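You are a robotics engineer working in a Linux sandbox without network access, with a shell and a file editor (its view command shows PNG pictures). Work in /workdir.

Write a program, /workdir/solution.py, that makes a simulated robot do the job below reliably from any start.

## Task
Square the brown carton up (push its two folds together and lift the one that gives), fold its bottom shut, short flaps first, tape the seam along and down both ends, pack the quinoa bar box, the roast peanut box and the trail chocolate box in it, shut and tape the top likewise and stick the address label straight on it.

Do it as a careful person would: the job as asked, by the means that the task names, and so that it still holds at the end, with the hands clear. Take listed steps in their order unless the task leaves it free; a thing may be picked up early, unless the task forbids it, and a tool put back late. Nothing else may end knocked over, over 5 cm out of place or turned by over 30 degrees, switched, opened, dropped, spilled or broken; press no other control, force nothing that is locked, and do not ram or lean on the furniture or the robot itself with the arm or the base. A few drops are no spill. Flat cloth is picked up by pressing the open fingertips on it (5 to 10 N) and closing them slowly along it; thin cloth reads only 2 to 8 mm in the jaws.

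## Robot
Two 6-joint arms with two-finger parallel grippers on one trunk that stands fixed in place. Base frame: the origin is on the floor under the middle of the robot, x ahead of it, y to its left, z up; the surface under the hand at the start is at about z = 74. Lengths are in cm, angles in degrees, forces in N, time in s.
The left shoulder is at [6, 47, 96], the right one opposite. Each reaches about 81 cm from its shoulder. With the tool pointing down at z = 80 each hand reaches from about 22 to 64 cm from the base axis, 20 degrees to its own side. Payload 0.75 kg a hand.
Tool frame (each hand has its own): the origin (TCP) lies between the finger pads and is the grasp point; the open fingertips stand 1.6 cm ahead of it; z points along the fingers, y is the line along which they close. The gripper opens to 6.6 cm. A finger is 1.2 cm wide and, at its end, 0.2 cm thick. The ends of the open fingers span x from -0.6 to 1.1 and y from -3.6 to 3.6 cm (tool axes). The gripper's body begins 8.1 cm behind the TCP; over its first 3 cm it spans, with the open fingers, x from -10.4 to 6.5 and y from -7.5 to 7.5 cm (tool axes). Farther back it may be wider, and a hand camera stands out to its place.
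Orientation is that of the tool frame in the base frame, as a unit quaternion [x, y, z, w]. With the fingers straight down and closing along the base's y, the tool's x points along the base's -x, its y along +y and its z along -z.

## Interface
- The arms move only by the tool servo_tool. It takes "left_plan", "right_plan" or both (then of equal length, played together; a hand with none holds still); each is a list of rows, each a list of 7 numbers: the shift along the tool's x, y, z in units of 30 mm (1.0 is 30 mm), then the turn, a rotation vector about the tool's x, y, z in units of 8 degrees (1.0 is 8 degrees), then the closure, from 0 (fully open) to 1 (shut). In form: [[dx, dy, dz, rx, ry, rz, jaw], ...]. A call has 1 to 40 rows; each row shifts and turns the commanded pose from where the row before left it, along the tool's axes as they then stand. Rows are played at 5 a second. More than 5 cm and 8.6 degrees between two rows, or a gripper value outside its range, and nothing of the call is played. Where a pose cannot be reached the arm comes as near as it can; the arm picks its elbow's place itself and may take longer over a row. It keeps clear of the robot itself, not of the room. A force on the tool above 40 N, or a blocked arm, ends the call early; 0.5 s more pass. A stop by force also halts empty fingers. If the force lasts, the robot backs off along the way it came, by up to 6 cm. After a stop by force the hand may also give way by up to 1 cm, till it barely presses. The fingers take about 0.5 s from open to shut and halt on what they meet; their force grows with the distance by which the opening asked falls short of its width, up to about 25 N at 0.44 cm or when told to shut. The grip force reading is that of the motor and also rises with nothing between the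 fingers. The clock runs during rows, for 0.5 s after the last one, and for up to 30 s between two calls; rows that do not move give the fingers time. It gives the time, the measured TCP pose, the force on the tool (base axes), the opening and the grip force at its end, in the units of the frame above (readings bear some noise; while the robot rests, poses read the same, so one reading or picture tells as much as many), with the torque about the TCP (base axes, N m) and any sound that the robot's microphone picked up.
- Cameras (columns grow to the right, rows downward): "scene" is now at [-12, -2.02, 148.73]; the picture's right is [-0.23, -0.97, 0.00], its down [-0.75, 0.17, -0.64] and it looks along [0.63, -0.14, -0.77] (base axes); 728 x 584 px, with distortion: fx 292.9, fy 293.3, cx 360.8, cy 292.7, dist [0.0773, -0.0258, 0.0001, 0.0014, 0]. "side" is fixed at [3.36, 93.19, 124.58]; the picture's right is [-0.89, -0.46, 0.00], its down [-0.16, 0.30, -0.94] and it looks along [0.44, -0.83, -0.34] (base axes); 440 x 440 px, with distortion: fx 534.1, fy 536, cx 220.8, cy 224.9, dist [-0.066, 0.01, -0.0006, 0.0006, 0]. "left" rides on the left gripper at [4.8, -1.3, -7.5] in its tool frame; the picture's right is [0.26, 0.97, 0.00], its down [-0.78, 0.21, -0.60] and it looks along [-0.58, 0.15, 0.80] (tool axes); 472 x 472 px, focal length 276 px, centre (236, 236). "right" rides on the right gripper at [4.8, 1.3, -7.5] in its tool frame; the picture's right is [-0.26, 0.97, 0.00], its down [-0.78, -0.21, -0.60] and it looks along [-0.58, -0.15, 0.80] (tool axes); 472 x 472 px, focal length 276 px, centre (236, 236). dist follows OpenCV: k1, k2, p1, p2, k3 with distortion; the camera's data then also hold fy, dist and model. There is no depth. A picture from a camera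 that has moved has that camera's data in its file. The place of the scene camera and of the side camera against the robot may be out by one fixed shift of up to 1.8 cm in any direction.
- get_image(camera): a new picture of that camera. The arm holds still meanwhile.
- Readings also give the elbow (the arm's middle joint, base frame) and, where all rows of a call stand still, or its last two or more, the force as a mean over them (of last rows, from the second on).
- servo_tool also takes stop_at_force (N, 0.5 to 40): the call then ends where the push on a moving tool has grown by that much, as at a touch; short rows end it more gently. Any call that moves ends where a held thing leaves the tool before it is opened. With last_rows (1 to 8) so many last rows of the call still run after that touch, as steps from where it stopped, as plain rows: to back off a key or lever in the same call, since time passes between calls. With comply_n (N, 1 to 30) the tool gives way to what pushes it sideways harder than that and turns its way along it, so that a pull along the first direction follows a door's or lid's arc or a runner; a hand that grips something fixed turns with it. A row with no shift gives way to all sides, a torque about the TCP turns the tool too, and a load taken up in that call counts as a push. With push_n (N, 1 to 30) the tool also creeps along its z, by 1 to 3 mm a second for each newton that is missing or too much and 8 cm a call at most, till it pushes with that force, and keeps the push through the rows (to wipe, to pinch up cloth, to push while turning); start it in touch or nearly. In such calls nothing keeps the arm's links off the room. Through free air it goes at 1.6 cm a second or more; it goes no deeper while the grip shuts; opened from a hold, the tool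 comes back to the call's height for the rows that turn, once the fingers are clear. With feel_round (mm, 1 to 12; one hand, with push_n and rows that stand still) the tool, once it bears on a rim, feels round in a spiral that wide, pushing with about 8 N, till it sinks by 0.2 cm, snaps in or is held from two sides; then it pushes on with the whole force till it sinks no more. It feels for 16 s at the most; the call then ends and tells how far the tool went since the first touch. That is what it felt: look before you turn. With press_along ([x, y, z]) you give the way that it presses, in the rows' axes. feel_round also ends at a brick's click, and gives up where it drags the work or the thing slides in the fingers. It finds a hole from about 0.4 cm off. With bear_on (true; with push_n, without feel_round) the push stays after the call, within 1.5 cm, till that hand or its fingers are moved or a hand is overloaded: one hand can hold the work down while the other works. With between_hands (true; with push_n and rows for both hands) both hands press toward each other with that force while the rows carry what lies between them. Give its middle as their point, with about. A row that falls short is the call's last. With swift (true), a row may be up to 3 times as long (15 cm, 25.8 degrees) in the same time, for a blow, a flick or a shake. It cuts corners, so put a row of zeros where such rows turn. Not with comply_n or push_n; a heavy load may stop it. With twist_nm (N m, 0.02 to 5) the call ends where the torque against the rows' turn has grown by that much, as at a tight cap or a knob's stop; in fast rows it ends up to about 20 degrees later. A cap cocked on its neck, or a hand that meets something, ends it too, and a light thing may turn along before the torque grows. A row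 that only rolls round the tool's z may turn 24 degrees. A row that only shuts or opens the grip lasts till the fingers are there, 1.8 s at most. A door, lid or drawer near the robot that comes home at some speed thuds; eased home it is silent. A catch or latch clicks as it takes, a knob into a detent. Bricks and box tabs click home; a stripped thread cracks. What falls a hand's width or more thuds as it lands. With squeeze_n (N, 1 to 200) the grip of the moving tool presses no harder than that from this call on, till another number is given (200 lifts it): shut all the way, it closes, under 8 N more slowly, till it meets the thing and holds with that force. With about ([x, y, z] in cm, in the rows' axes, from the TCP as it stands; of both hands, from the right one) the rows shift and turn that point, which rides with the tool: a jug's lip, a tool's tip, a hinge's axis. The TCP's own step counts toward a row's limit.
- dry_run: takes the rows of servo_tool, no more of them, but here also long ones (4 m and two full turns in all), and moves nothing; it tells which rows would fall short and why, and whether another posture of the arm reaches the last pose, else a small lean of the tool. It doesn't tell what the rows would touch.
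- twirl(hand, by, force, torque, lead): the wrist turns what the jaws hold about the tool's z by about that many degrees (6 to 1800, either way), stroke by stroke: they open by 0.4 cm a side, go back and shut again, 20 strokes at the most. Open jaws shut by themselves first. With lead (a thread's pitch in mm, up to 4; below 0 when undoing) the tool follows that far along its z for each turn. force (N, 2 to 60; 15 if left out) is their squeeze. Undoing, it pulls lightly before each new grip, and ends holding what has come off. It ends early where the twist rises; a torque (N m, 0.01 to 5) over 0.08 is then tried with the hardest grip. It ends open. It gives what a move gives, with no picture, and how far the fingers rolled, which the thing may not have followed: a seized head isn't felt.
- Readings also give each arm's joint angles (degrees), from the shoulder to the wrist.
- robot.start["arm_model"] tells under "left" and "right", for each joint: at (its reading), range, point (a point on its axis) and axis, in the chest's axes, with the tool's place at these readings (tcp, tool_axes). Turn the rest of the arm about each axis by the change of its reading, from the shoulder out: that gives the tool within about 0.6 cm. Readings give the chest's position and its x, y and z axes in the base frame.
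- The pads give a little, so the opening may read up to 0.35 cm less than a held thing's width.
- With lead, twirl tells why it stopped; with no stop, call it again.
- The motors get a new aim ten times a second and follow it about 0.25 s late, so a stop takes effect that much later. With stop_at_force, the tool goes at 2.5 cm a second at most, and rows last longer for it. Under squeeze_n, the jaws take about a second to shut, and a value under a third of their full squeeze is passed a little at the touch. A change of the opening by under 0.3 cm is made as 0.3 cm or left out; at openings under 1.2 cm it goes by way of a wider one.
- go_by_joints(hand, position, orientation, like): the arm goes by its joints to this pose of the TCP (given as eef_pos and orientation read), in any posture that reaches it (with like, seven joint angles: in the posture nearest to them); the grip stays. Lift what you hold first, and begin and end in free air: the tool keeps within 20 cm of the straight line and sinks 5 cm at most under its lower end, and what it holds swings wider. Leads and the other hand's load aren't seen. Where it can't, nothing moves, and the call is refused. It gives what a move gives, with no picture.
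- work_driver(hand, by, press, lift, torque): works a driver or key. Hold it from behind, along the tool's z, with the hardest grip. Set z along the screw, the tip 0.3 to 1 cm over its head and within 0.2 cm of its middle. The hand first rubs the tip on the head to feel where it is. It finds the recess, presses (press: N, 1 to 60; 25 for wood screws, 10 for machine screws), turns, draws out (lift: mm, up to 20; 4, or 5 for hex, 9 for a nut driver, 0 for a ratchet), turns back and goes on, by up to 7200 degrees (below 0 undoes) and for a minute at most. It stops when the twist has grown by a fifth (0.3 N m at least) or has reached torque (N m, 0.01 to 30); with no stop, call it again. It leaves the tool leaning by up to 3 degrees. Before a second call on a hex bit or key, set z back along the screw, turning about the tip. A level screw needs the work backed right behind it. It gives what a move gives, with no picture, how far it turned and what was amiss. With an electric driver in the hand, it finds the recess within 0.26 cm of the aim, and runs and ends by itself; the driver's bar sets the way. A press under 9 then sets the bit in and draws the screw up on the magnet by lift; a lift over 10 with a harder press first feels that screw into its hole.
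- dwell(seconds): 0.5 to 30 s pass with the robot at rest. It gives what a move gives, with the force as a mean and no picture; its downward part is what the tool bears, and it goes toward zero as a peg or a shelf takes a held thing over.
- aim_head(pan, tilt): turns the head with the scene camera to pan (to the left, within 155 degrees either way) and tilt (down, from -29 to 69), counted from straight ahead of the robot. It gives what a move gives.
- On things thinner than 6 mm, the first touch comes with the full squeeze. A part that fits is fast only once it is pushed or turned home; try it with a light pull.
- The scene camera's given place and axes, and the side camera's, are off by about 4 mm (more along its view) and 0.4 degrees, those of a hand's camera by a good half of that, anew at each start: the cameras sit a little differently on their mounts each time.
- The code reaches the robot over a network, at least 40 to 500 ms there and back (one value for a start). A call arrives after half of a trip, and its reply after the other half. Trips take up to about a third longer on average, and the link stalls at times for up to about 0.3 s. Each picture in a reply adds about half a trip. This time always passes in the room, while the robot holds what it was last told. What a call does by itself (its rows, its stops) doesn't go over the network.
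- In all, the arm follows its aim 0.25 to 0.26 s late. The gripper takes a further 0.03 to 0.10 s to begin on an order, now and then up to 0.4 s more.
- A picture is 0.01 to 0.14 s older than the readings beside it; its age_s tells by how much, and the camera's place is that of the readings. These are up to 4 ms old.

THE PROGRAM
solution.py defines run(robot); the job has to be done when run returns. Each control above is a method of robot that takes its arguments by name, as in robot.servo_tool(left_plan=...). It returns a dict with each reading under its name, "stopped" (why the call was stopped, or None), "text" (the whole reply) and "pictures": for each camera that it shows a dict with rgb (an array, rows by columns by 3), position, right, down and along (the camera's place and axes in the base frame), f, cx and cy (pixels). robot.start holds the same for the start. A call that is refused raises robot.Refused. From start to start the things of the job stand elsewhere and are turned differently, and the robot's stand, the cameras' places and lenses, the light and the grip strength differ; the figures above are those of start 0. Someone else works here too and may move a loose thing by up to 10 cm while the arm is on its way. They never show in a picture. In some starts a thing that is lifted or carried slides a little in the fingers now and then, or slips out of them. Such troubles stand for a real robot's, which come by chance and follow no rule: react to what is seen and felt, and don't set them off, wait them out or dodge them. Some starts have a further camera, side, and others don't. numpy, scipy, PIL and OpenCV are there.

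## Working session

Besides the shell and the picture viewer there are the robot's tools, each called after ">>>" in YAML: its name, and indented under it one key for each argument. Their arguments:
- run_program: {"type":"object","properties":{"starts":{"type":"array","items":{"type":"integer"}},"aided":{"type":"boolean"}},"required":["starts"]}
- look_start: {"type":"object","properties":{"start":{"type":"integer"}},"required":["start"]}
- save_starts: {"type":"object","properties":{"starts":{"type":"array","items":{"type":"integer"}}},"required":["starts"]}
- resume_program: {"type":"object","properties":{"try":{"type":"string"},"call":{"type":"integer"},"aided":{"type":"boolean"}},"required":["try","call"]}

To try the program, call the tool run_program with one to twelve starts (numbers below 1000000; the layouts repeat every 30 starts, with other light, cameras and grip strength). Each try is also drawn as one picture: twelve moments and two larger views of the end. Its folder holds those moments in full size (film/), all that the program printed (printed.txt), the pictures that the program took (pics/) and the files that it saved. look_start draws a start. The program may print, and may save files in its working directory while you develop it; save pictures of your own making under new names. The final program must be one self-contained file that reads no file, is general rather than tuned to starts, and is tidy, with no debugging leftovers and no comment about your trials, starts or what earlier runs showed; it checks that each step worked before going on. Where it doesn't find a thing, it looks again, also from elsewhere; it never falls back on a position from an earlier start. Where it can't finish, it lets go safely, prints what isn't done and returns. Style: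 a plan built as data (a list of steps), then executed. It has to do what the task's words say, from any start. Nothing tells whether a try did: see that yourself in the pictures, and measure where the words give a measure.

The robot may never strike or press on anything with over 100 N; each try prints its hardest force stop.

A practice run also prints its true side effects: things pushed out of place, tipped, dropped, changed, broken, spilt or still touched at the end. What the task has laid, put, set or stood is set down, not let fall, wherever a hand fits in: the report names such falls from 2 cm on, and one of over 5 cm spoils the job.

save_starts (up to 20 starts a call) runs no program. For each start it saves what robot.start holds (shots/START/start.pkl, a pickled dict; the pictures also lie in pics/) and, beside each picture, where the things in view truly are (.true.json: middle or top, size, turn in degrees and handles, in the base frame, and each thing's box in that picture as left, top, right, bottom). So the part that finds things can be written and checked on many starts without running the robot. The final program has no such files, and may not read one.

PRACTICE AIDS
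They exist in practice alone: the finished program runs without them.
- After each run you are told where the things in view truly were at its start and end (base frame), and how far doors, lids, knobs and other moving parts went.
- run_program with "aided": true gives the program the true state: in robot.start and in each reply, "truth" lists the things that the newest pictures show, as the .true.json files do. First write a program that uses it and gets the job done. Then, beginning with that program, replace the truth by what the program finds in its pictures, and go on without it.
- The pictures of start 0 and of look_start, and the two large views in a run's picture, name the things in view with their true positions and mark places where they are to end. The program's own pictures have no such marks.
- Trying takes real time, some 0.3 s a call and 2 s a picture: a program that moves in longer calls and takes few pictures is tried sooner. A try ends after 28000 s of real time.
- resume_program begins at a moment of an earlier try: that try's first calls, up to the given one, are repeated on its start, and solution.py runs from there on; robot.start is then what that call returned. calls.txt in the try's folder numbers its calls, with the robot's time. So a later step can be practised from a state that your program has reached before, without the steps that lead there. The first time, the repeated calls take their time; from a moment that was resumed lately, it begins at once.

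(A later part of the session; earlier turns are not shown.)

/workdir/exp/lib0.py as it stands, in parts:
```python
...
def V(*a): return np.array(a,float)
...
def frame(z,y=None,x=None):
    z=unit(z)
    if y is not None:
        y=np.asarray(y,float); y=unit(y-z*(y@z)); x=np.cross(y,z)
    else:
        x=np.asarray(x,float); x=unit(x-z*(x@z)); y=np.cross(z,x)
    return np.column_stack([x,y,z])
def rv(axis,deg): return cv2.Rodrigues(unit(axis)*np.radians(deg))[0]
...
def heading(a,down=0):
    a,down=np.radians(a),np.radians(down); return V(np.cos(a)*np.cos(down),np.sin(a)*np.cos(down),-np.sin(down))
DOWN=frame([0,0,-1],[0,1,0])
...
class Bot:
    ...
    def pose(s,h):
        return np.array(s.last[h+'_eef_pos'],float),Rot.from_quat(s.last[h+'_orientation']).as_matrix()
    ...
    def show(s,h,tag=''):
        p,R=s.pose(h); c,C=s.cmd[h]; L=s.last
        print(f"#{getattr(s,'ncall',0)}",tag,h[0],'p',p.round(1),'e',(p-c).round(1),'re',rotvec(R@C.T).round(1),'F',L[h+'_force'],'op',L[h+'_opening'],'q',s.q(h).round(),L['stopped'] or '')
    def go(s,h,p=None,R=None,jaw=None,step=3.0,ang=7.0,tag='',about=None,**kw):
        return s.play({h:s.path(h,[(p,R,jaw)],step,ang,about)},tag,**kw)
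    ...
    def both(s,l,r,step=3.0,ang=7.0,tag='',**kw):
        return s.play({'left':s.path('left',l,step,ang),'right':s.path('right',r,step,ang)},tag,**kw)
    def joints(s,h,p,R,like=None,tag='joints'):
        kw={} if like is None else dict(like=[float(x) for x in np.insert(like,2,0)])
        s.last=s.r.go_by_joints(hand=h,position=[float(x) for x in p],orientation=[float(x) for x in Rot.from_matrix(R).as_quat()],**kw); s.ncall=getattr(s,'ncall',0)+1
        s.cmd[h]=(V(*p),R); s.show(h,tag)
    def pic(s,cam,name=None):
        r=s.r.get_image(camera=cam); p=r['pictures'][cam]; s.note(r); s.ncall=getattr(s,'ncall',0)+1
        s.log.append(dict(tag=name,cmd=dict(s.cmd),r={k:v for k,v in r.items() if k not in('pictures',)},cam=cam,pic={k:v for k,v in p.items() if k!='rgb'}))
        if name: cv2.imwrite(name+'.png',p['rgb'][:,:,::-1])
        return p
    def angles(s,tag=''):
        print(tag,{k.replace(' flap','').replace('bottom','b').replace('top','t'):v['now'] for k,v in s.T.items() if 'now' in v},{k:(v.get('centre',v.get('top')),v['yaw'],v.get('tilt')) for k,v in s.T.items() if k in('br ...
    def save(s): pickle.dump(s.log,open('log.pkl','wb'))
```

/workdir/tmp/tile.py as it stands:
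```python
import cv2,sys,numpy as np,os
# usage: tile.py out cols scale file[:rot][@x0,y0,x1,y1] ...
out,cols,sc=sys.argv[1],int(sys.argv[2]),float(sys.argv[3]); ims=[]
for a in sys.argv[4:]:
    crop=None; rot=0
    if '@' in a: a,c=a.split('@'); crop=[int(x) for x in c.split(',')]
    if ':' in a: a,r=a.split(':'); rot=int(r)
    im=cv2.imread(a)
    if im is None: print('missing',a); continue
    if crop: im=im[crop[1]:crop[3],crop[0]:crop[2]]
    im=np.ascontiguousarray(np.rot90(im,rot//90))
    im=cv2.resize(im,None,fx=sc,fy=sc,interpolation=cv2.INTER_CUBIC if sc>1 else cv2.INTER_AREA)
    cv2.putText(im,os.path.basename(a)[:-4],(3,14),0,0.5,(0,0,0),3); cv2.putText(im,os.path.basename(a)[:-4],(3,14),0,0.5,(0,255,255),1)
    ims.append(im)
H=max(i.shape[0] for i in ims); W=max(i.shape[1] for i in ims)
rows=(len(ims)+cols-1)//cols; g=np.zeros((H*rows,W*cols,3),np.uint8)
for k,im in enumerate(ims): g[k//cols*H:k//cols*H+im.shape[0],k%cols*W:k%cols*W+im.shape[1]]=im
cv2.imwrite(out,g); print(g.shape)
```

View /workdir/tmp/a.png

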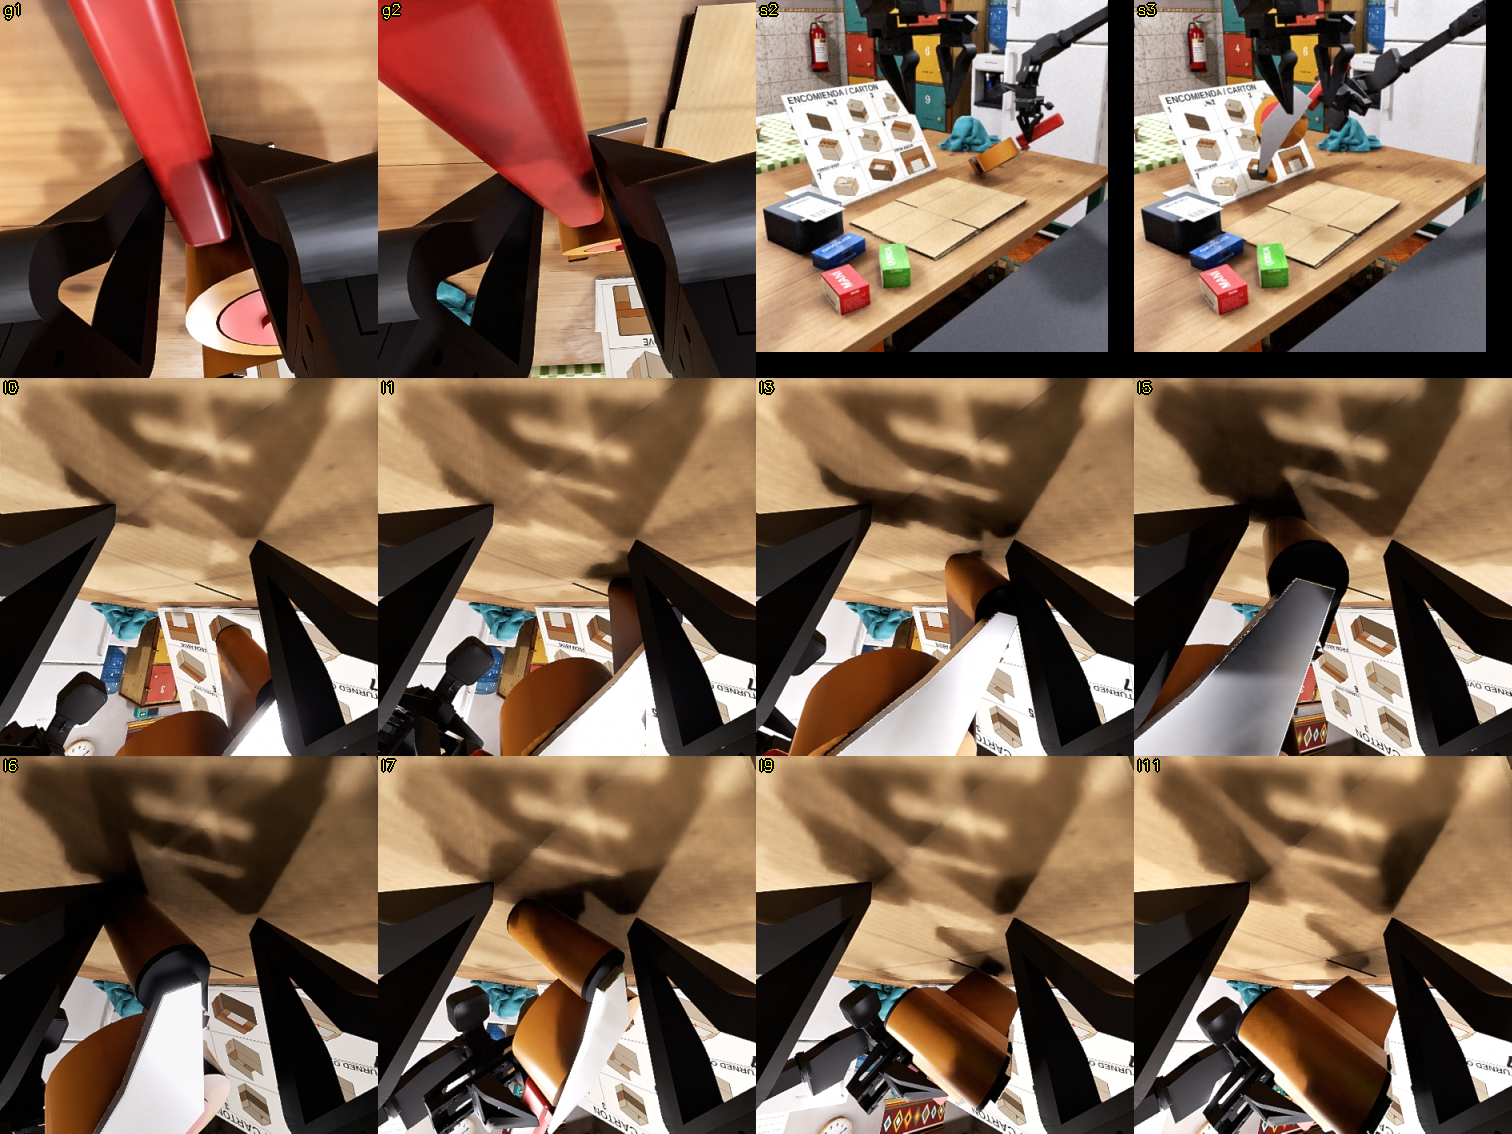

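```bash
cd /workdir; cat > exp/e4.py <<'E'
def gun(b,tag):
    b.T.pop('red tape gun',None)
    for cam in('scene','side','right'):
        b.pic(cam,tag+cam[:2])
    g=b.T.get('red tape gun'); print(tag,g and {k:g[k] for k in('centre','yaw','tilt','handles','foot_top_z')},b.last['right_finger_force'],b.last['right_opening'])
    return g
def run(robot):
    b=Bot(robot); b.quiet=True
    RL=frame(heading(-90,20),x=-Z)
    b.go('left',[35,20,100],DOWN); b.go('right',[40,-12,100],DOWN,.6)
    cam=V(-.58,.15,.8); 
    b.joints('left',[38,4,100],frame(heading(-80,40),x=-Z)); b.pic('left','f0')
    b.go('right',None,rv(Z,90)@DOWN); b.pic('left','f1'); b.go('right',None,rv(Z,90)@DOWN,0); b.pic('left','f2'); b.go('right',None,DOWN)
    b.go('left',[35,20,100],frame(heading(-60,70),x=-Z))
    robot.aim_head(pan=-30,tilt=50)
    g=b.T['red tape gun']
    for k,(uu,al,z) in enumerate([(-4.3,0,75.7),(-4.3,35,75.9),(-4.3,52,75.9)]):
        u=heading(g['yaw']); v=np.cross(Z,u); c=V(*g['centre'][:2],0)
        R=frame(heading(g['yaw'],90-al),v); p=c+uu*u-1.8*v+Z*z
        b.go('right',p+Z*12,R,0); b.go('right',p+Z*3,R); b.go('right',p,R,step=.7); b.show('right')
        b.go('right',jaw=1); b.go('right',p+Z*9,step=.7); b.show('right'); gun(b,f'a{k}')
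        b.r.dwell(seconds=5); gun(b,f'b{k}')
        b.go('right',p,step=.7); b.go('right',jaw=0); b.go('right',p+Z*12); g=gun(b,f'c{k}') or g
    b.save()
E
cat exp/lib0.py exp/e4.py > solution.py
```

```text
(no output)
```

>>> run_program:
  starts: [3]
  aided: true

```text
start 3: the program ran to its end; ended at 82 s after 65 calls; force stops 0; side effects: none; picture: runs/006_start3/film.png
truly, at the start (base frame, cm): brown carton middle [51.4, -16.3, 74.2], turned -88.0 degrees; quinoa bar box middle [41.2, 2.2, 75.9], turned -38.0 degrees; brown carton inside top [46.9, -16.4, 81.8], turned -88.0 degrees; roast peanut box middle [41.7, 12.8, 76.0], turned -13.0 degrees; trail chocolate box middle [53.0, 5.4, 75.5], turned -83.0 degrees; address label middle [62.7, 4.5, 81.5], turned -84.0 degrees; brown carton back wall middle [51.9, -31.2, 75.1], turned to 178.0 degrees (shut 90.0, open 0.0); brown carton back bottom flap middle [43.0, -31.5, 75.1], turned to 0.0 degrees (shut 90.0, open 0.0); brown carton right bottom flap middle [43.5, -35.0, 74.4], turned to -0.0 degrees (shut 90.0, open 0.0); brown carton back top flap middle [60.7, -31.0, 75.1], turned to 0.0 degrees (shut 90.0, open 0.0); red tape gun middle [51.3, -49.6, 76.9], turned 15.0 degrees; brown carton front bottom flap middle [42.5, -16.5, 74.2], turned to 0.0 degrees (shut 90.0, open 0.0); brown carton left wall middle [51.3, -12.8, 74.8], turned to 2.0 degrees (shut 90.0, open 0.0); brown carton left bottom flap middle [42.8, -13.0, 74.8], turned to 0.0 degrees (shut 90.0, open 0.0); brown carton front top flap middle [60.3, -16.0, 74.2], turned to 0.0 degrees (shut 90.0, open 0.0); brown carton left top flap middle [59.8, -12.5, 74.8], turned to 0.0 degrees (shut 90.0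, open 0.0)
truly, at the end (base frame, cm): brown carton middle [51.4, -16.3, 74.2], turned -88.0 degrees; quinoa bar box middle [41.2, 2.2, 75.9], turned -38.0 degrees; brown carton inside top [46.9, -16.4, 81.8], turned -88.0 degrees; roast peanut box middle [41.7, 12.8, 76.0], turned -13.0 degrees; trail chocolate box middle [53.0, 5.4, 75.5], turned -83.0 degrees; address label middle [62.7, 4.5, 81.5], turned -84.0 degrees; red tape gun middle [52.7, -50.6, 76.9], turned 10.0 degrees; brown carton right bottom flap middle [43.5, -35.0, 74.4], turned to -0.0 degrees (shut 90.0, open 0.0); brown carton right wall middle [52.0, -34.8, 74.4], turned to 2.0 degrees (shut 90.0, open 0.0); brown carton back bottom flap middle [43.0, -31.5, 75.1], turned to 0.0 degrees (shut 90.0, open 0.0); brown carton back wall middle [51.9, -31.2, 75.1], turned to 178.0 degrees (shut 90.0, open 0.0); brown carton back top flap middle [60.7, -31.0, 75.1], turned to 0.0 degrees (shut 90.0, open 0.0); brown carton front bottom flap middle [42.5, -16.5, 74.2], turned to 0.0 degrees (shut 90.0, open 0.0); label feeder middle [65.3, 4.8, 77.7], turned -84.0 degrees; brown carton front top flap middle [60.3, -16.0, 74.2], turned to 0.0 degrees (shut 90.0, open 0.0); brown carton left bottom flap middle [42.8, -13.0, 74.8], turned to 0.0 degrees (shut 90.0, open 0.0)
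truly, parts that move: brown carton back wall turns from 90 (shut) to 0 (open) degrees: 178 at the start, 178 to 178 on the way, 178 at the end; brown carton back bottom flap turns from 90 (shut) to 0 (open) degrees: 0 at the start, 0 to 0 on the way, 0 at the end; brown carton right bottom flap turns from 90 (shut) to 0 (open) degrees: -0 at the start, -0 to -0 on the way, -0 at the end; brown carton back top flap turns from 90 (shut) to 0 (open) degrees: 0 at the start, 0 to 0 on the way, 0 at the end; brown carton front bottom flap turns from 90 (shut) to 0 (open) degrees: 0 at the start, 0 to 0 on the way, 0 at the end; brown carton left wall turns from 90 (shut) to 0 (open) degrees: 2 at the start, 2 to 2 on the way, 2 at the end; brown carton left bottom flap turns from 90 (shut) to 0 (open) degrees: 0 at the start, 0 to 0 on the way, 0 at the end; brown carton front top flap turns from 90 (shut) to 0 (open) degrees: 0 at the start, 0 to 0 on the way, 0 at the end
#3 joints l p [38.   4.2 99.6] e [ 0.   0.2 -0.4] re [0.5 0.5 0.1] F [0.1, -0.7, 0.8] op 6.6 q [ 43.  13.  98.  50.  36. -70.] 
#13  r p [ 48.1 -52.4  76.3] e [0.5 0.1 0.6] re [ 0.2 -0.9 -0.2] F [1.0, 0.8, 1.3] op 6.6 q [ -7.  33. 103.   0.  43. -22.] 
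#15  r p [ 46.9 -52.1  83.3] e [-0.7  0.3 -1.4] re [0.8 1.8 0.1] F [0.8, 0.0, -6.1] op 2.19 q [ -7.  24. 102.   1.  56. -23.] 
a0 {'centre': [50.6, -49.4, 82.4], 'yaw': 14.0, 'tilt': 23, 'handles': [[42.6, -53.3, 86.0]], 'foot_top_z': [73.7, 91.2]} 24.7 2.19
b0 {'centre': [50.6, -49.4, 82.4], 'yaw': 14.0, 'tilt': 23, 'handles': [[42.6, -53.3, 86.0]], 'foot_top_z': [73.7, 91.2]} 24.7 2.19
c0 {'centre': [51.3, -49.8, 76.9], 'yaw': 13.0, 'tilt': 0, 'handles': [[42.6, -53.6, 76.9]], 'foot_top_z': [74.0, 79.8]} 0.1 6.56
#30  r p [ 47.7 -52.4  76.4] e [0.2 0.1 0.4] re [ 0.2 -0.4 -0.2] F [-0.8, 0.4, 1.4] op 6.56 q [ -15.   27.  128.  116.   17. -140.] 
#32  r p [ 46.9 -52.1  83.7] e [-0.6  0.4 -1.2] re [0.5 1.6 0.4] F [1.1, -0.2, -6.6] op 2.19 q [-15.  13. 128.  62.  18. -85.] 
a1 {'centre': [50.5, -49.7, 84.1], 'yaw': 12.0, 'tilt': 4, 'handles': [[41.8, -53.3, 84.6]], 'foot_top_z': [80.1, 88.2]} 25.0 2.19
b1 {'centre': [50.5, -49.7, 84.1], 'yaw': 12.0, 'tilt': 4, 'handles': [[41.8, -53.3, 84.6]], 'foot_top_z': [80.1, 88.2]} 25.0 2.19
c1 {'centre': [51.3, -50.1, 76.9], 'yaw': 12.0, 'tilt': 0, 'handles': [[42.6, -53.7, 76.9]], 'foot_top_z': [74.0, 79.8]} 0.1 6.6
#47  r p [ 48.4 -52.8  77.9] e [1. 0. 2.] re [ 1.2 -2.6 -1. ] F [-10.5, 1.2, 33.1] op 6.6 q [ -19.   31.  135.  143.   43. -169.] 
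#49  r p [ 47.4 -52.5  84.1] e [-0.   0.2 -0.8] re [0.4 0.9 0.1] F [3.0, -0.7, -7.7] op 2.18 q [ -19.   16.  137.  127.   30. -151.] 
a2 {'centre': [51.4, -50.3, 83.1], 'yaw': 11.0, 'tilt': 3, 'handles': [[42.5, -53.7, 82.7]], 'foot_top_z': [79.5, 86.8]} 24.9 2.18
b2 {'centre': [51.4, -50.3, 83.1], 'yaw': 11.0, 'tilt': 3, 'handles': [[42.5, -53.7, 82.7]], 'foot_top_z': [79.5, 86.8]} 24.9 2.18
c2 {'centre': [52.7, -50.6, 76.9], 'yaw': 10.0, 'tilt': 0, 'handles': [[43.8, -53.9, 76.9]], 'foot_top_z': [74.0, 79.8]} 0.0 6.58
```

```bash
cd /workdir/runs/006_start3; python3 ../../tmp/tile.py ../../tmp/a.png 3 1 f0.png:180 f1.png:180 f2.png:180 a1ri.png a1si.png a2ri.png
```

```text
(944, 1416, 3)
```

View /workdir/tmp/a.png

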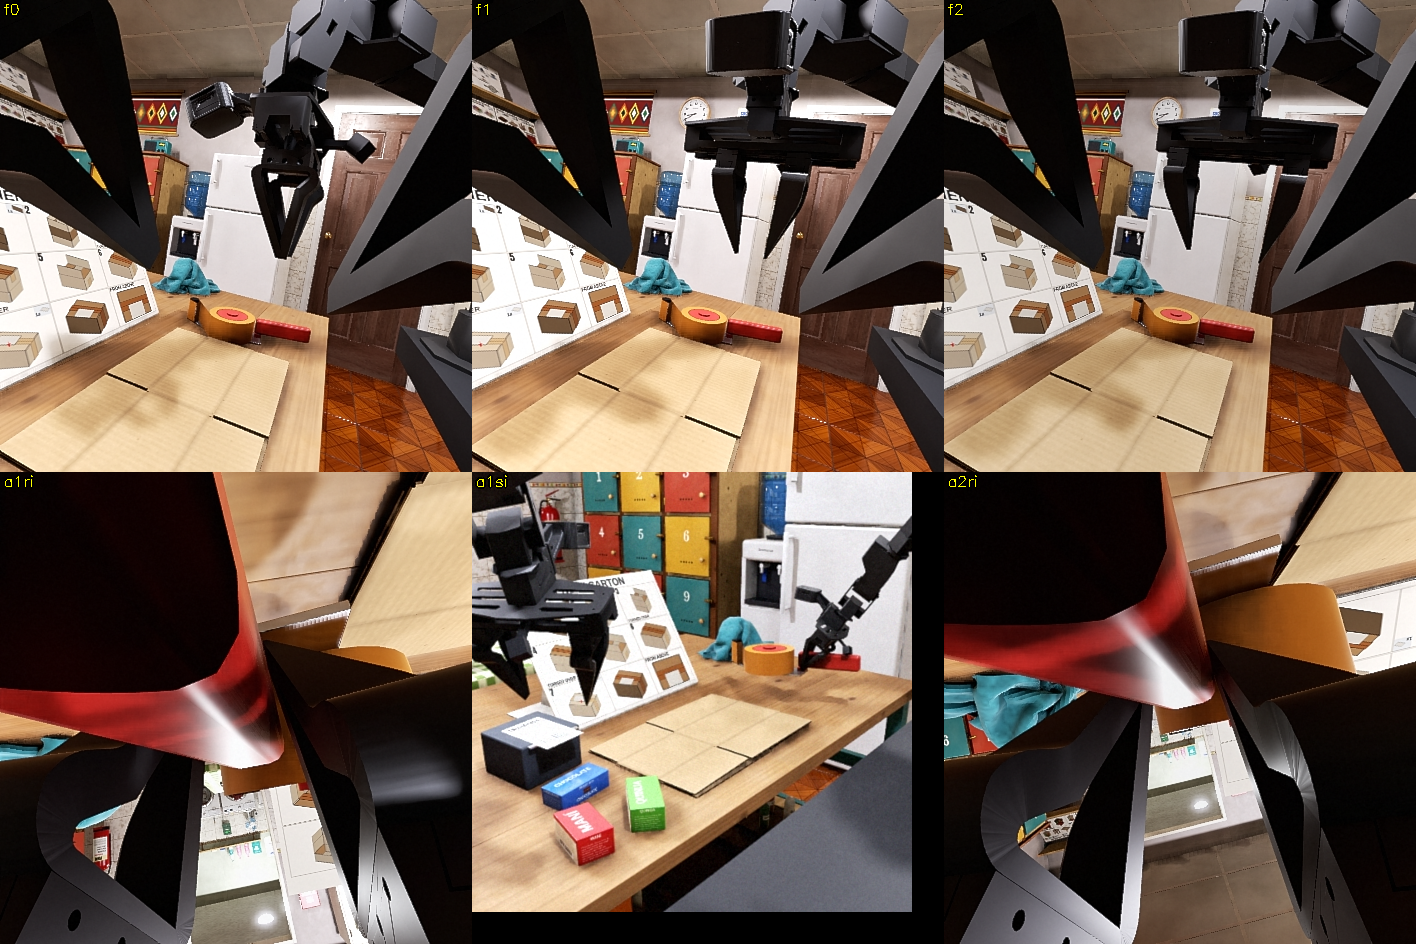

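```bash
cd /workdir; cat >> exp/lib0.py <<'E'
def extra(r): return [l for l in r['text'].split('\n') if not l.startswith(('left','right','chest','head','time','stop'))]
def gun_in_tool(al):
    s,c=np.sin(np.radians(al)),np.cos(np.radians(al))
    return np.array([[-c,0,-s],[0,1,0],[s,0,-c]])   # columns: u,v,w in tool axes
E
cat > exp/e3.py <<'E'
def run(robot):
    b=Bot(robot); b.quiet=True
    g=b.T['red tape gun']; u=heading(g['yaw']); v=np.cross(Z,u); c=V(*g['centre'][:2],0)
    R=frame(heading(g['yaw'],55),v); p=c-4.3*u-1.8*v+Z*75.9
    b.go('right',p+Z*12,R); b.go('right',p+Z*3,R); b.go('right',p,R,step=.7)
    b.go('right',jaw=1); b.pic('right','g1')
    b.go('right',p+Z*14,step=1.5); b.pic('right','g2')
    GT=gun_in_tool(37); RO=GT@V(18.3,-3.25,.5); t=heading(140); w=-heading(50)
    def G(roller,phi):
        u=-Z*np.cos(np.radians(phi))-t*np.sin(np.radians(phi)); R=np.column_stack([u,np.cross(w,u),w])@GT.T; return V(*roller)-R@RO,R
    r=V(58,-30,86)
    b.go('right',*G(r,30),step=2,ang=5); b.pic('right','g3'); b.pic('side','s3')
    RL=frame(heading(-55,55),x=-Z)
    b.go('left',[44,-5,88],RL,0); b.go('left',[47,-9,79],RL); b.go('left',[47,-9,74],step=.4,stop_at_force=6)
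    b.go('left',b.cmd['left'][0]-Z*.8); b.quiet=False
    b.go('right',*G(r-Z*7,30)); b.pic('left','l0')
    b.go('right',*G(r-Z*12,30),step=.3,stop_at_force=5); print('roller',b.pose('right')[0]+b.pose('right')[1]@RO); b.pic('left','l1')
    r=b.cmd['right'][0]+b.cmd['right'][1]@RO-Z*.8
    for i in range(4):
        r=r+t*3; b.go('right',*G(r,30),step=.75); b.pic('left',f'l{2+i}'); print(extra(b.last))
    b.pic('side','s5'); b.pic('scene','c5'); b.angles()
    for i,phi in enumerate((0,-30,-45,-60)):
        b.go('right',*G(r,phi),about=RO,ang=4); b.pic('left',f'l{6+i}'); print(extra(b.last))
    b.go('right',*G(r+Z*2,-60),step=.5); b.pic('left','l10'); print(extra(b.last))
    b.go('right',*G(r+Z*6,-60),step=.5); b.pic('left','l11'); b.pic('side','s11'); b.pic('scene','c11'); b.pic('right','g11'); print(extra(b.last))
    b.save()
E
cat exp/lib0.py exp/e3.py > solution.py
```

```text
(no output)
```

>>> run_program:
  starts: [3]
  aided: true

```text
start 3: the program ran to its end; ended at 45 s after 43 calls; force stops 0; side effects: parcel gun is still touched; picture: runs/007_start3/film.png
truly, at the start (base frame, cm): brown carton middle [51.4, -16.3, 74.2], turned -88.0 degrees; quinoa bar box middle [41.2, 2.2, 75.9], turned -38.0 degrees; brown carton inside top [46.9, -16.4, 81.8], turned -88.0 degrees; roast peanut box middle [41.7, 12.8, 76.0], turned -13.0 degrees; trail chocolate box middle [53.0, 5.4, 75.5], turned -83.0 degrees; address label middle [62.7, 4.5, 81.5], turned -84.0 degrees; brown carton back wall middle [51.9, -31.2, 75.1], turned to 178.0 degrees (shut 90.0, open 0.0); brown carton back bottom flap middle [43.0, -31.5, 75.1], turned to 0.0 degrees (shut 90.0, open 0.0); brown carton right bottom flap middle [43.5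, -35.0, 74.4], turned to -0.0 degrees (shut 90.0, open 0.0); brown carton back top flap middle [60.7, -31.0, 75.1], turned to 0.0 degrees (shut 90.0, open 0.0); red tape gun middle [51.3, -49.6, 76.9], turned 15.0 degrees; brown carton front bottom flap middle [42.5, -16.5, 74.2], turned to 0.0 degrees (shut 90.0, open 0.0); brown carton left wall middle [51.3, -12.8, 74.8], turned to 2.0 degrees (shut 90.0, open 0.0); brown carton left bottom flap middle [42.8, -13.0, 74.8], turned to 0.0 degrees (shut 90.0, open 0.0); brown carton front top flap middle [60.3, -16.0, 74.2], turned to 0.0 degrees (shut 90.0, open 0.0); brown carton left top flap middle [59.8, -12.5, 74.8], turned to 0.0 degrees (shut 90.0, open 0.0)
truly, at the end (base frame, cm): brown carton middle [51.6, -16.6, 74.2], turned -88.0 degrees; quinoa bar box middle [41.2, 2.2, 75.9], turned -38.0 degrees; brown carton inside top [47.2, -16.7, 81.9], turned -88.0 degrees; roast peanut box middle [41.7, 12.8, 76.0], turned -13.0 degrees; trail chocolate box middle [53.0, 5.4, 75.5], turned -83.0 degrees; address label middle [62.7, 4.5, 81.5], turned -84.0 degrees; brown carton left bottom flap middle [43.0, -13.3, 74.8], turned to 0.4 degrees (shut 90.0, open 0.0); brown carton left wall middle [51.5, -13.1, 74.8], turned to 2.0 degrees (shut 90.0, open 0.0); red tape gun middle [63.2, -35.5, 83.2], turned 143.0 degrees; brown carton front bottom flap middle [42.7, -16.8, 74.2], turned to -0.0 degrees (shut 90.0, open 0.0); brown carton back top flap middle [60.9, -31.3, 75.1], turned to 0.5 degrees (shut 90.0, open 0.0); brown carton left top flap middle [60.0, -12.8, 74.8], turned to 0.0 degrees (shut 90.0, open 0.0); brown carton front top flap middle [60.5, -16.3, 74.2], turned to 0.0 degrees (shut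 90.0, open 0.0); brown carton back wall middle [52.1, -31.6, 75.1], turned to 178.0 degrees (shut 90.0, open 0.0); leaflet middle [83.0, -26.5, 87.3], turned -87.0 degrees; brown carton back bottom flap middle [43.2, -31.8, 75.1], turned to 0.0 degrees (shut 90.0, open 0.0)
truly, parts that move: brown carton back wall turns from 90 (shut) to 0 (open) degrees: 178 at the start, 178 to 178 on the way, 178 at the end; brown carton back bottom flap turns from 90 (shut) to 0 (open) degrees: 0 at the start, 0 to 0 on the way, 0 at the end; brown carton right bottom flap turns from 90 (shut) to 0 (open) degrees: -0 at the start, -0 to -0 on the way, -0 at the end; brown carton back top flap turns from 90 (shut) to 0 (open) degrees: 0 at the start, 0 to 0.6 on the way, 0.5 at the end; brown carton front bottom flap turns from 90 (shut) to 0 (open) degrees: 0 at the start, 0 to 0 on the way, -0 at the end; brown carton left wall turns from 90 (shut) to 0 (open) degrees: 2 at the start, 2 to 2 on the way, 2 at the end; brown carton left bottom flap turns from 90 (shut) to 0 (open) degrees: 0 at the start, 0 to 0.4 on the way, 0.4 at the end; brown carton front top flap turns from 90 (shut) to 0 (open) degrees: 0 at the start, 0 to 0 on the way, 0 at the end
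#13  l p [47.  -9.2 76.1] e [-0.  -0.2  2.1] re [-0.5  0.2  0. ] F [4.3, -5.7, 2.4] op 6.6 q [54. 66. 44.  2. 35. -3.] stopped in row 11 (left hand): the force on the tool changed by as much as was asked; the commanded pose now lies on the row's line, as far along as the tool got
#15  r p [ 52.9 -25.7  95.9] e [-0.6 -0.2 -0.6] re [ 0.8  1.9 -1. ] F [0.0, -0.3, -2.9] op 2.19 q [ 22.   9. 117. 122.   7.  20.] 
#17  r p [ 52.8 -25.4  93.6] e [-0.6  0.2  2.1] re [-0.7  0.6  0.9] F [1.6, 1.9, 1.1] op 2.19 q [ 22.  12. 119. 143.  11.  -4.] stopped in row 12 (right hand): the force on the tool changed by as much as was asked; the commanded pose now lies on the row's line, as far along as the tool got
roller [ 57.27 -29.98  76.12]
#19  r p [ 50.9 -23.8  93.4] e [ 0.4 -0.2  0.6] re [-0.3 -0.3 -0.2] F [3.3, 0.2, 4.0] op 2.19 q [ 26.  11. 122. 170.  12. -28.] 
[]
!! ik  right 1 / 5 d 33.5 [ 28.9   10.8  124.05 178.31  13.44 -34.46]
#21  r p [ 50.1 -23.1  93.4] e [ 1.9 -1.4  0.7] re [ 0.  -0.4  0. ] F [4.3, 1.2, 2.6] op 2.19 q [ 28.  10. 123. 175.  13. -32.] 
[]
#23  r p [ 49.3 -22.6  93.5] e [ 3.4 -2.8  0.7] re [ 0.3 -0.   0.9] F [3.6, 1.5, 2.9] op 2.19 q [ 29.  10. 124. 174.  13. -31.] 
[]
#25  r p [ 48.5 -21.9  93.5] e [ 5.  -4.1  0.7] re [0.6 0.2 1.8] F [3.5, 0.2, 2.6] op 2.19 q [ 30.   9. 125. 174.  13. -30.] 
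[]
 {'back wall': 178.0, 'back b': 0.0, 'right b': -0.0, 'back t': 0.0, 'front b': -0.0, 'left wall': 2.0, 'left b': 0.4, 'front t': 0.0, 'left t': 0.0, 'right wall': 2.0, 'right t': -0.0} {'brown carton': ([51.6, -16.6, 74.2], -88.0, 0), 'inside': ([47.2, -16.7, 81.8], -88.0, None)}
!! ik  right 2 / 8 d 33.3 [ 32.44   7.14 124.56 -25.25  -7.61 179.78]
#29  r p [ 55.2 -28.   93.8] e [ 4.4 -4.   0.2] re [ 2.8  2.4 -0.2] F [-3.0, -0.4, -0.5] op 2.19 q [  9.  18. 106.  74.  35.  84.] 
[]
#31  r p [ 61.7 -33.1  88.9] e [ 4.2 -3.5 -0.7] re [2.3 2.8 0.5] F [-5.2, 1.0, -1.0] op 2.19 q [ -3.  43.  77.  68.  64. 108.] 
[]
#33  r p [ 64.8 -35.1  86.9] e [ 4.7 -3.4  1. ] re [ 3.7  2.1 -0.3] F [-6.6, -1.0, 11.1] op 2.19 q [ -6.  57.  58.  72.  77. 122.] 
[]
#35  r p [ 66.7 -36.8  85.6] e [ 4.9 -3.6  4. ] re [ 1.8 -2.4 -2. ] F [-0.6, -1.2, 18.0] op 2.25 q [ -9.  68.  42.  76.  84. 133.] 
[]
#37  r p [ 66.3 -36.7  85.7] e [ 4.5 -3.6  2.1] re [ 1.1 -2.1 -1.4] F [12.6, 0.6, 7.2] op 2.25 q [ -9.  68.  43.  75.  84. 133.] 
[]
#39  r p [ 65.2 -36.1  86.2] e [ 3.4 -3.  -1.5] re [-1.  -1.   0.8] F [11.4, -1.2, -6.1] op 2.19 q [ -8.  65.  46.  72.  85. 133.] 
[]
```

```bash
cd /workdir/runs/007_start3; python3 ../../tmp/tile.py ../../tmp/a.png 4 1 l1.png:180@60,60,400,340 l2.png:180@60,60,400,340 l3.png:180@60,60,400,340 l5.png:180@60,60,400,340 l6.png:180@60,60,400,340 l7.png:180@60,60,400,340 l8.png:180@60,60,400,340 l9.png:180@60,60,400,340 l11.png:180@60,60,400,340 s5.png@80,60,420,340 s11.png@80,60,420,340 c11.png@280,40,620,320
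```

```text
(840, 1360, 3)
```

View /workdir/tmp/a.png

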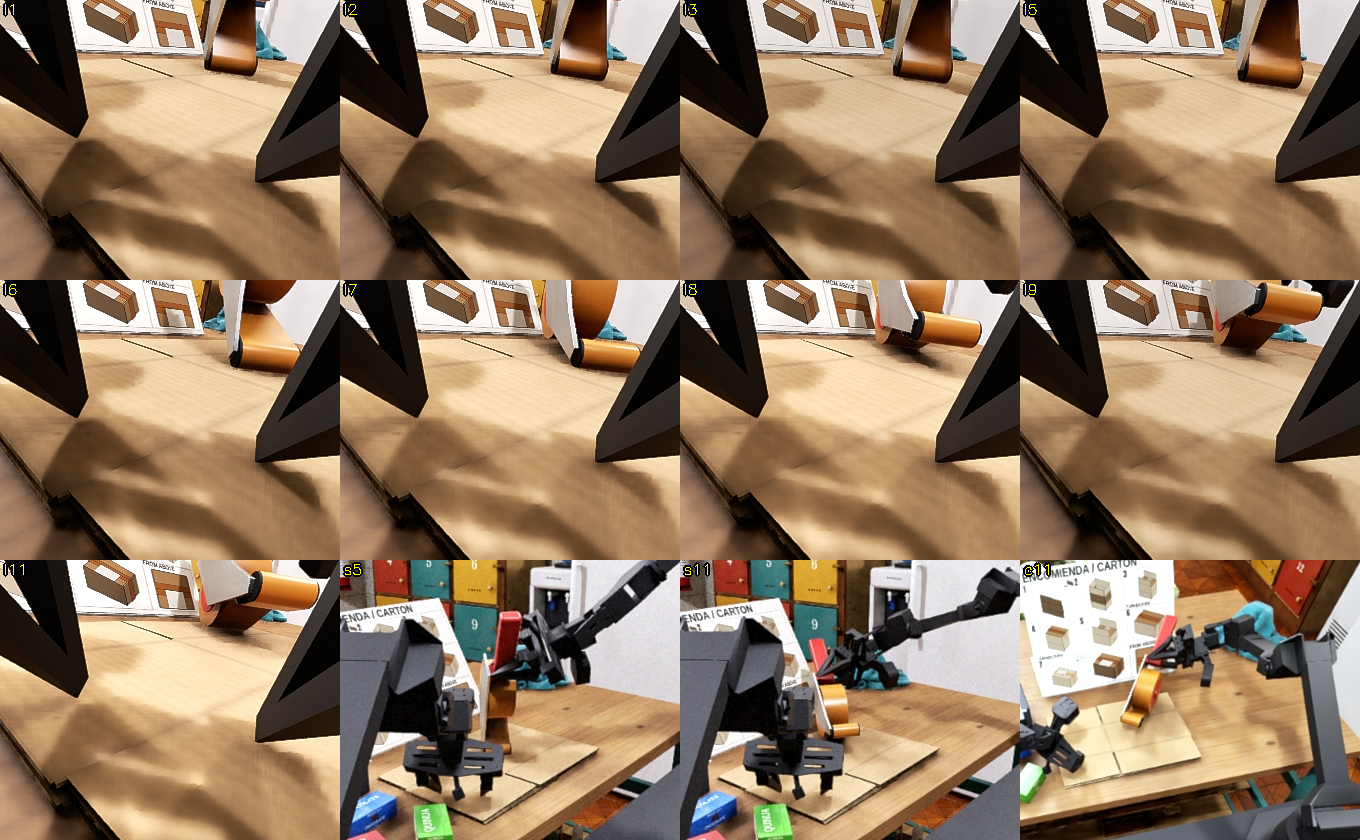

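```bash
cd /workdir; cat > exp/e5.py <<'E'
def run(robot):
    b=Bot(robot); b.quiet=True
    c=b.T['brown carton']; a=heading(c['yaw']); n=np.cross(Z,a); o=V(*c['centre'][:2],74)-11*a
    RL=frame(heading(c['yaw'],55),x=-Z); RR=frame(heading(c['yaw']+180,60),x=-Z)
    TL=V(-.3,0,1.6); TR=V(-.3,0,1.6)
    L=lambda p:(p-RL@TL,RL,0); R=lambda p:(p-RR@TR,RR,0)
    pl=o-a*.3-n*1; pr=o+a*38.3-n*1
    b.both([L(pl+Z*12),L(pl+Z*3)],[R(pr+Z*12),R(pr+Z*3)]); b.quiet=False
    b.go('left',*L(pl-Z),step=.3,stop_at_force=4)
    b.go('right',*R(pr-Z),step=.3,stop_at_force=4)
    zr=(b.pose('right')[0]+RR@TR)[2]; print('tip z',zr); b.pic('right','r0'); b.pic('left','l0')
    pr[2]=zr+.15
    b.go('right',*R(pr)); b.go('right',*R(pr-a*2.6),step=.3); b.pic('right','r1'); b.angles()
    C=o+a*21.5-n*1+Z*(zr-74)
    for k,(th,rad) in enumerate([(5,14.1),(12,14.1),(25,13.7),(45,13.5),(70,13.3),(90,13.3),(100,13.3)]):
        b.go('right',*R(C+rad*(a*np.cos(np.radians(th))+Z*np.sin(np.radians(th)))),step=.7); b.pic('side',f's{k}'); b.angles()
    b.go('right',b.cmd['right'][0]+a*6,step=1); b.pic('side','s7'); b.angles()
    robot.dwell(seconds=5); b.pic('scene','s8'); b.angles()
    b.save()
E
sed -i "s/def angles(s,tag=''):/def angles(s,tag=''):\n        s.T={k:v for k,v in s.T.items()}/; s/for k,v in s.T.items() if 'now' in v}/for k,v in s.T.items() if 'now' in v and abs(v['now'])>0.9}/" exp/lib0.py
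cat exp/lib0.py exp/e5.py > solution.py
```

```text
(no output)
```

>>> run_program:
  starts: [3]
  aided: true

```text
start 3: the program ran to its end; ended at 31 s after 26 calls; force stops 0; side effects: none; picture: runs/008_start3/film.png
truly, at the start (base frame, cm): brown carton middle [51.4, -16.3, 74.2], turned -88.0 degrees; quinoa bar box middle [41.2, 2.2, 75.9], turned -38.0 degrees; brown carton inside top [46.9, -16.4, 81.8], turned -88.0 degrees; roast peanut box middle [41.7, 12.8, 76.0], turned -13.0 degrees; trail chocolate box middle [53.0, 5.4, 75.5], turned -83.0 degrees; address label middle [62.7, 4.5, 81.5], turned -84.0 degrees; brown carton back wall middle [51.9, -31.2, 75.1], turned to 178.0 degrees (shut 90.0, open 0.0); brown carton back bottom flap middle [43.0, -31.5, 75.1], turned to 0.0 degrees (shut 90.0, open 0.0); brown carton right bottom flap middle [43.5, -35.0, 74.4], turned to -0.0 degrees (shut 90.0, open 0.0); brown carton back top flap middle [60.7, -31.0, 75.1], turned to 0.0 degrees (shut 90.0, open 0.0); red tape gun middle [51.3, -49.6, 76.9], turned 15.0 degrees; brown carton front bottom flap middle [42.5, -16.5, 74.2], turned to 0.0 degrees (shut 90.0, open 0.0); brown carton left wall middle [51.3, -12.8, 74.8], turned to 2.0 degrees (shut 90.0, open 0.0); brown carton left bottom flap middle [42.8, -13.0, 74.8], turned to 0.0 degrees (shut 90.0, open 0.0); brown carton front top flap middle [60.3, -16.0, 74.2], turned to 0.0 degrees (shut 90.0, open 0.0); brown carton left top flap middle [59.8, -12.5, 74.8], turned to 0.0 degrees (shut 90.0, open 0.0)
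truly, at the end (base frame, cm): brown carton middle [51.4, -16.1, 74.2], turned -88.0 degrees; quinoa bar box middle [41.2, 2.2, 75.9], turned -38.0 degrees; brown carton inside top [46.9, -16.3, 81.8], turned -88.0 degrees; roast peanut box middle [41.7, 12.8, 76.0], turned -13.0 degrees; trail chocolate box middle [53.0, 5.4, 75.5], turned -83.0 degrees; address label middle [62.7, 4.5, 81.5], turned -84.0 degrees; brown carton left wall middle [51.2, -12.6, 74.8], turned to 2.0 degrees (shut 90.0, open 0.0); brown carton left bottom flap middle [42.8, -12.9, 74.8], turned to 0.0 degrees (shut 90.0, open 0.0); brown carton left top flap middle [59.7, -12.3, 74.8], turned to 0.0 degrees (shut 90.0, open 0.0); brown carton front bottom flap middle [42.5, -16.4, 74.2], turned to 0.0 degrees (shut 90.0, open 0.0); brown carton front top flap middle [60.2, -15.8, 74.2], turned to 0.0 degrees (shut 90.0, open 0.0); label feeder middle [65.3, 4.8, 77.7], turned -84.0 degrees; brown carton back wall middle [51.9, -31.1, 75.1], turned to 178.0 degrees (shut 90.0, open 0.0); brown carton back bottom flap middle [43.0, -31.4, 75.1], turned to 0.0 degrees (shut 90.0, open 0.0); brown carton back top flap middle [60.8, -30.8, 75.1], turned to 0.0 degrees (shut 90.0, open 0.0); brown carton right bottom flap middle [43.5, -34.9, 74.4], turned to -0.0 degrees (shut 90.0, open 0.0)
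truly, parts that move: brown carton back wall turns from 90 (shut) to 0 (open) degrees: 178 at the start, 178 to 178 on the way, 178 at the end; brown carton back bottom flap turns from 90 (shut) to 0 (open) degrees: 0 at the start, 0 to 0 on the way, 0 at the end; brown carton right bottom flap turns from 90 (shut) to 0 (open) degrees: -0 at the start, -0 to -0 on the way, -0 at the end; brown carton back top flap turns from 90 (shut) to 0 (open) degrees: 0 at the start, 0 to 0 on the way, 0 at the end; brown carton front bottom flap turns from 90 (shut) to 0 (open) degrees: 0 at the start, 0 to 0 on the way, 0 at the end; brown carton left wall turns from 90 (shut) to 0 (open) degrees: 2 at the start, 2 to 2 on the way, 2 at the end; brown carton left bottom flap turns from 90 (shut) to 0 (open) degrees: 0 at the start, 0 to 0 on the way, 0 at the end; brown carton front top flap turns from 90 (shut) to 0 (open) degrees: 0 at the start, 0 to 0 on the way, 0 at the end
ide': ([46.9, -16.3, 81.8], -88.0, None)}
#9  r p [ 51.3 -42.2  81.2] e [-0.  -0.3 -0.6] re [-0.3  0.6 -0.4] F [3.1, -0.9, -1.4] op 6.6 q [  -6.   36.   92.   34.   62. -117.] 
 {'back wall': 178.0, 'left wall': 2.0, 'right wall': 2.0} {'brown carton': ([51.4, -16.1, 74.2], -88.0, 0), 'inside': ([46.9, -16.3, 81.8], -88.0, None)}
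#11  r p [ 51.  -41.8  82.6] e [-0.3 -0.1 -0.9] re [-0.3  0.9 -0.2] F [0.6, -0.5, -2.2] op 6.6 q [  -6.   34.   92.   33.   64. -115.] 
 {'back wall': 178.0, 'left wall': 2.0, 'right wall': 2.0} {'brown carton': ([51.4, -16.1, 74.2], -88.0, 0), 'inside': ([46.9, -16.3, 81.8], -88.0, None)}
#13  r p [ 50.8 -40.4  85.4] e [-0.5 -0.1 -1. ] re [-0.2  1.4 -0.2] F [0.9, -1.3, -2.1] op 6.6 q [  -4.   30.   92.   32.   66. -111.] 
 {'back wall': 178.0, 'left wall': 2.0, 'right wall': 2.0} {'brown carton': ([51.4, -16.1, 74.2], -88.0, 0), 'inside': ([46.9, -16.3, 81.8], -88.0, None)}
#15  r p [ 50.8 -37.6  89. ] e [-0.4 -0.1 -1.1] re [-0.4  1.4 -0.2] F [-0.5, 0.3, -2.5] op 6.6 q [  -0.   27.   90.   32.   69. -105.] 
 {'back wall': 178.0, 'left wall': 2.0, 'right wall': 2.0} {'brown carton': ([51.4, -16.1, 74.2], -88.0, 0), 'inside': ([46.9, -16.3, 81.8], -88.0, None)}
#17  r p [ 50.7 -32.7  91.8] e [-0.3 -0.2 -1.3] re [-0.8  1.4 -0.1] F [0.8, 0.2, -2.6] op 6.6 q [  6.  25.  88.  31.  70. -97.] 
 {'back wall': 178.0, 'left wall': 2.0, 'right wall': 2.0} {'brown carton': ([51.4, -16.1, 74.2], -88.0, 0), 'inside': ([46.9, -16.3, 81.8], -88.0, None)}
#19  r p [ 50.5 -28.1  93. ] e [-0.3 -0.2 -0.9] re [-0.9  1.1  0.1] F [-1.2, -0.4, -2.3] op 6.6 q [ 12.  25.  85.  31.  69. -92.] 
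 {'back wall': 178.0, 'left wall': 2.0, 'right wall': 2.0} {'brown carton': ([51.4, -16.1, 74.2], -88.0, 0), 'inside': ([46.9, -16.3, 81.8], -88.0, None)}
#21  r p [ 50.6 -25.8  93.6] e [-0.2 -0.3 -0.1] re [-0.7  0.2 -0.1] F [-4.2, -0.1, -0.5] op 6.6 q [ 14.  25.  84.  31.  68. -89.] 
 {'back wall': 178.0, 'left wall': 2.0, 'right wall': 2.0} {'brown carton': ([51.4, -16.1, 74.2], -88.0, 0), 'inside': ([46.9, -16.3, 81.8], -88.0, None)}
#23  r p [ 51.2 -31.8  92.9] e [ 0.3 -0.2 -0.8] re [-0.9  0.7 -0.2] F [5.3, 0.5, -0.9] op 6.6 q [  7.  25.  86.  31.  70. -96.] 
 {'back wall': 178.0, 'left wall': 2.0, 'right wall': 2.0} {'brown carton': ([51.4, -16.1, 74.2], -88.0, 0), 'inside': ([46.9, -16.3, 81.8], -88.0, None)}
 {'back wall': 178.0, 'left wall': 2.0, 'right wall': 2.0} {'brown carton': ([51.4, -16.1, 74.2], -88.0, 0), 'inside': ([46.9, -16.3, 81.8], -88.0, None)}
```

```bash
cd /workdir/runs/008_start3; head -8 printed.txt | cut -c1-200
```

```text
!! ik  left 10 / 14 d 58.9 [ 42.15  70.06  37.96  32.13  50.71 -61.85]
#2  l p [49.8 -3.9 76.9] e [-0.1  0.   2.7] re [ 0.3  0.9 -0.1] F [-5.0, 3.8, 0.1] op 6.6 q [ 42.  68.  38.  31.  53. -60.] stopped in row 7 (left hand): the force on the tool changed by as much as wa
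#3  r p [ 52.5 -43.9  80.6] e [1.1 0.7 6.4] re [ 1.4 -3.8  1.9] F [-1.3, 0.2, 0.8] op 6.6 q [  -9.   38.   90.   36.   61. -124.] stopped in row 4 (right hand): the force on the tool changed by as muc
tip z 79.36435935394489
#6  r p [ 51.9 -44.3  80.9] e [0.5 0.3 0.1] re [-0.1 -1.2  0.5] F [6.2, 0.4, 2.4] op 6.6 q [  -9.   37.   90.   34.   62. -120.] 
#7  r p [ 51.5 -42.7  80.7] e [ 0.2 -0.7 -0.1] re [-0.6 -0.2 -0.4] F [4.3, -1.9, 1.2] op 6.6 q [  -7.   36.   92.   34.   61. -118.] 
 {'back wall': 178.0, 'left wall': 2.0, 'right wall': 2.0} {'brown carton': ([51.4, -16.1, 74.2], -88.0, 0), 'inside': ([46.9, -16.3, 81.8], -88.0, None)}
#9  r p [ 51.3 -42.2  81.2] e [-0.  -0.3 -0.6] re [-0.3  0.6 -0.4] F [3.1, -0.9, -1.4] op 6.6 q [  -6.   36.   92.   34.   62. -117.] 
```

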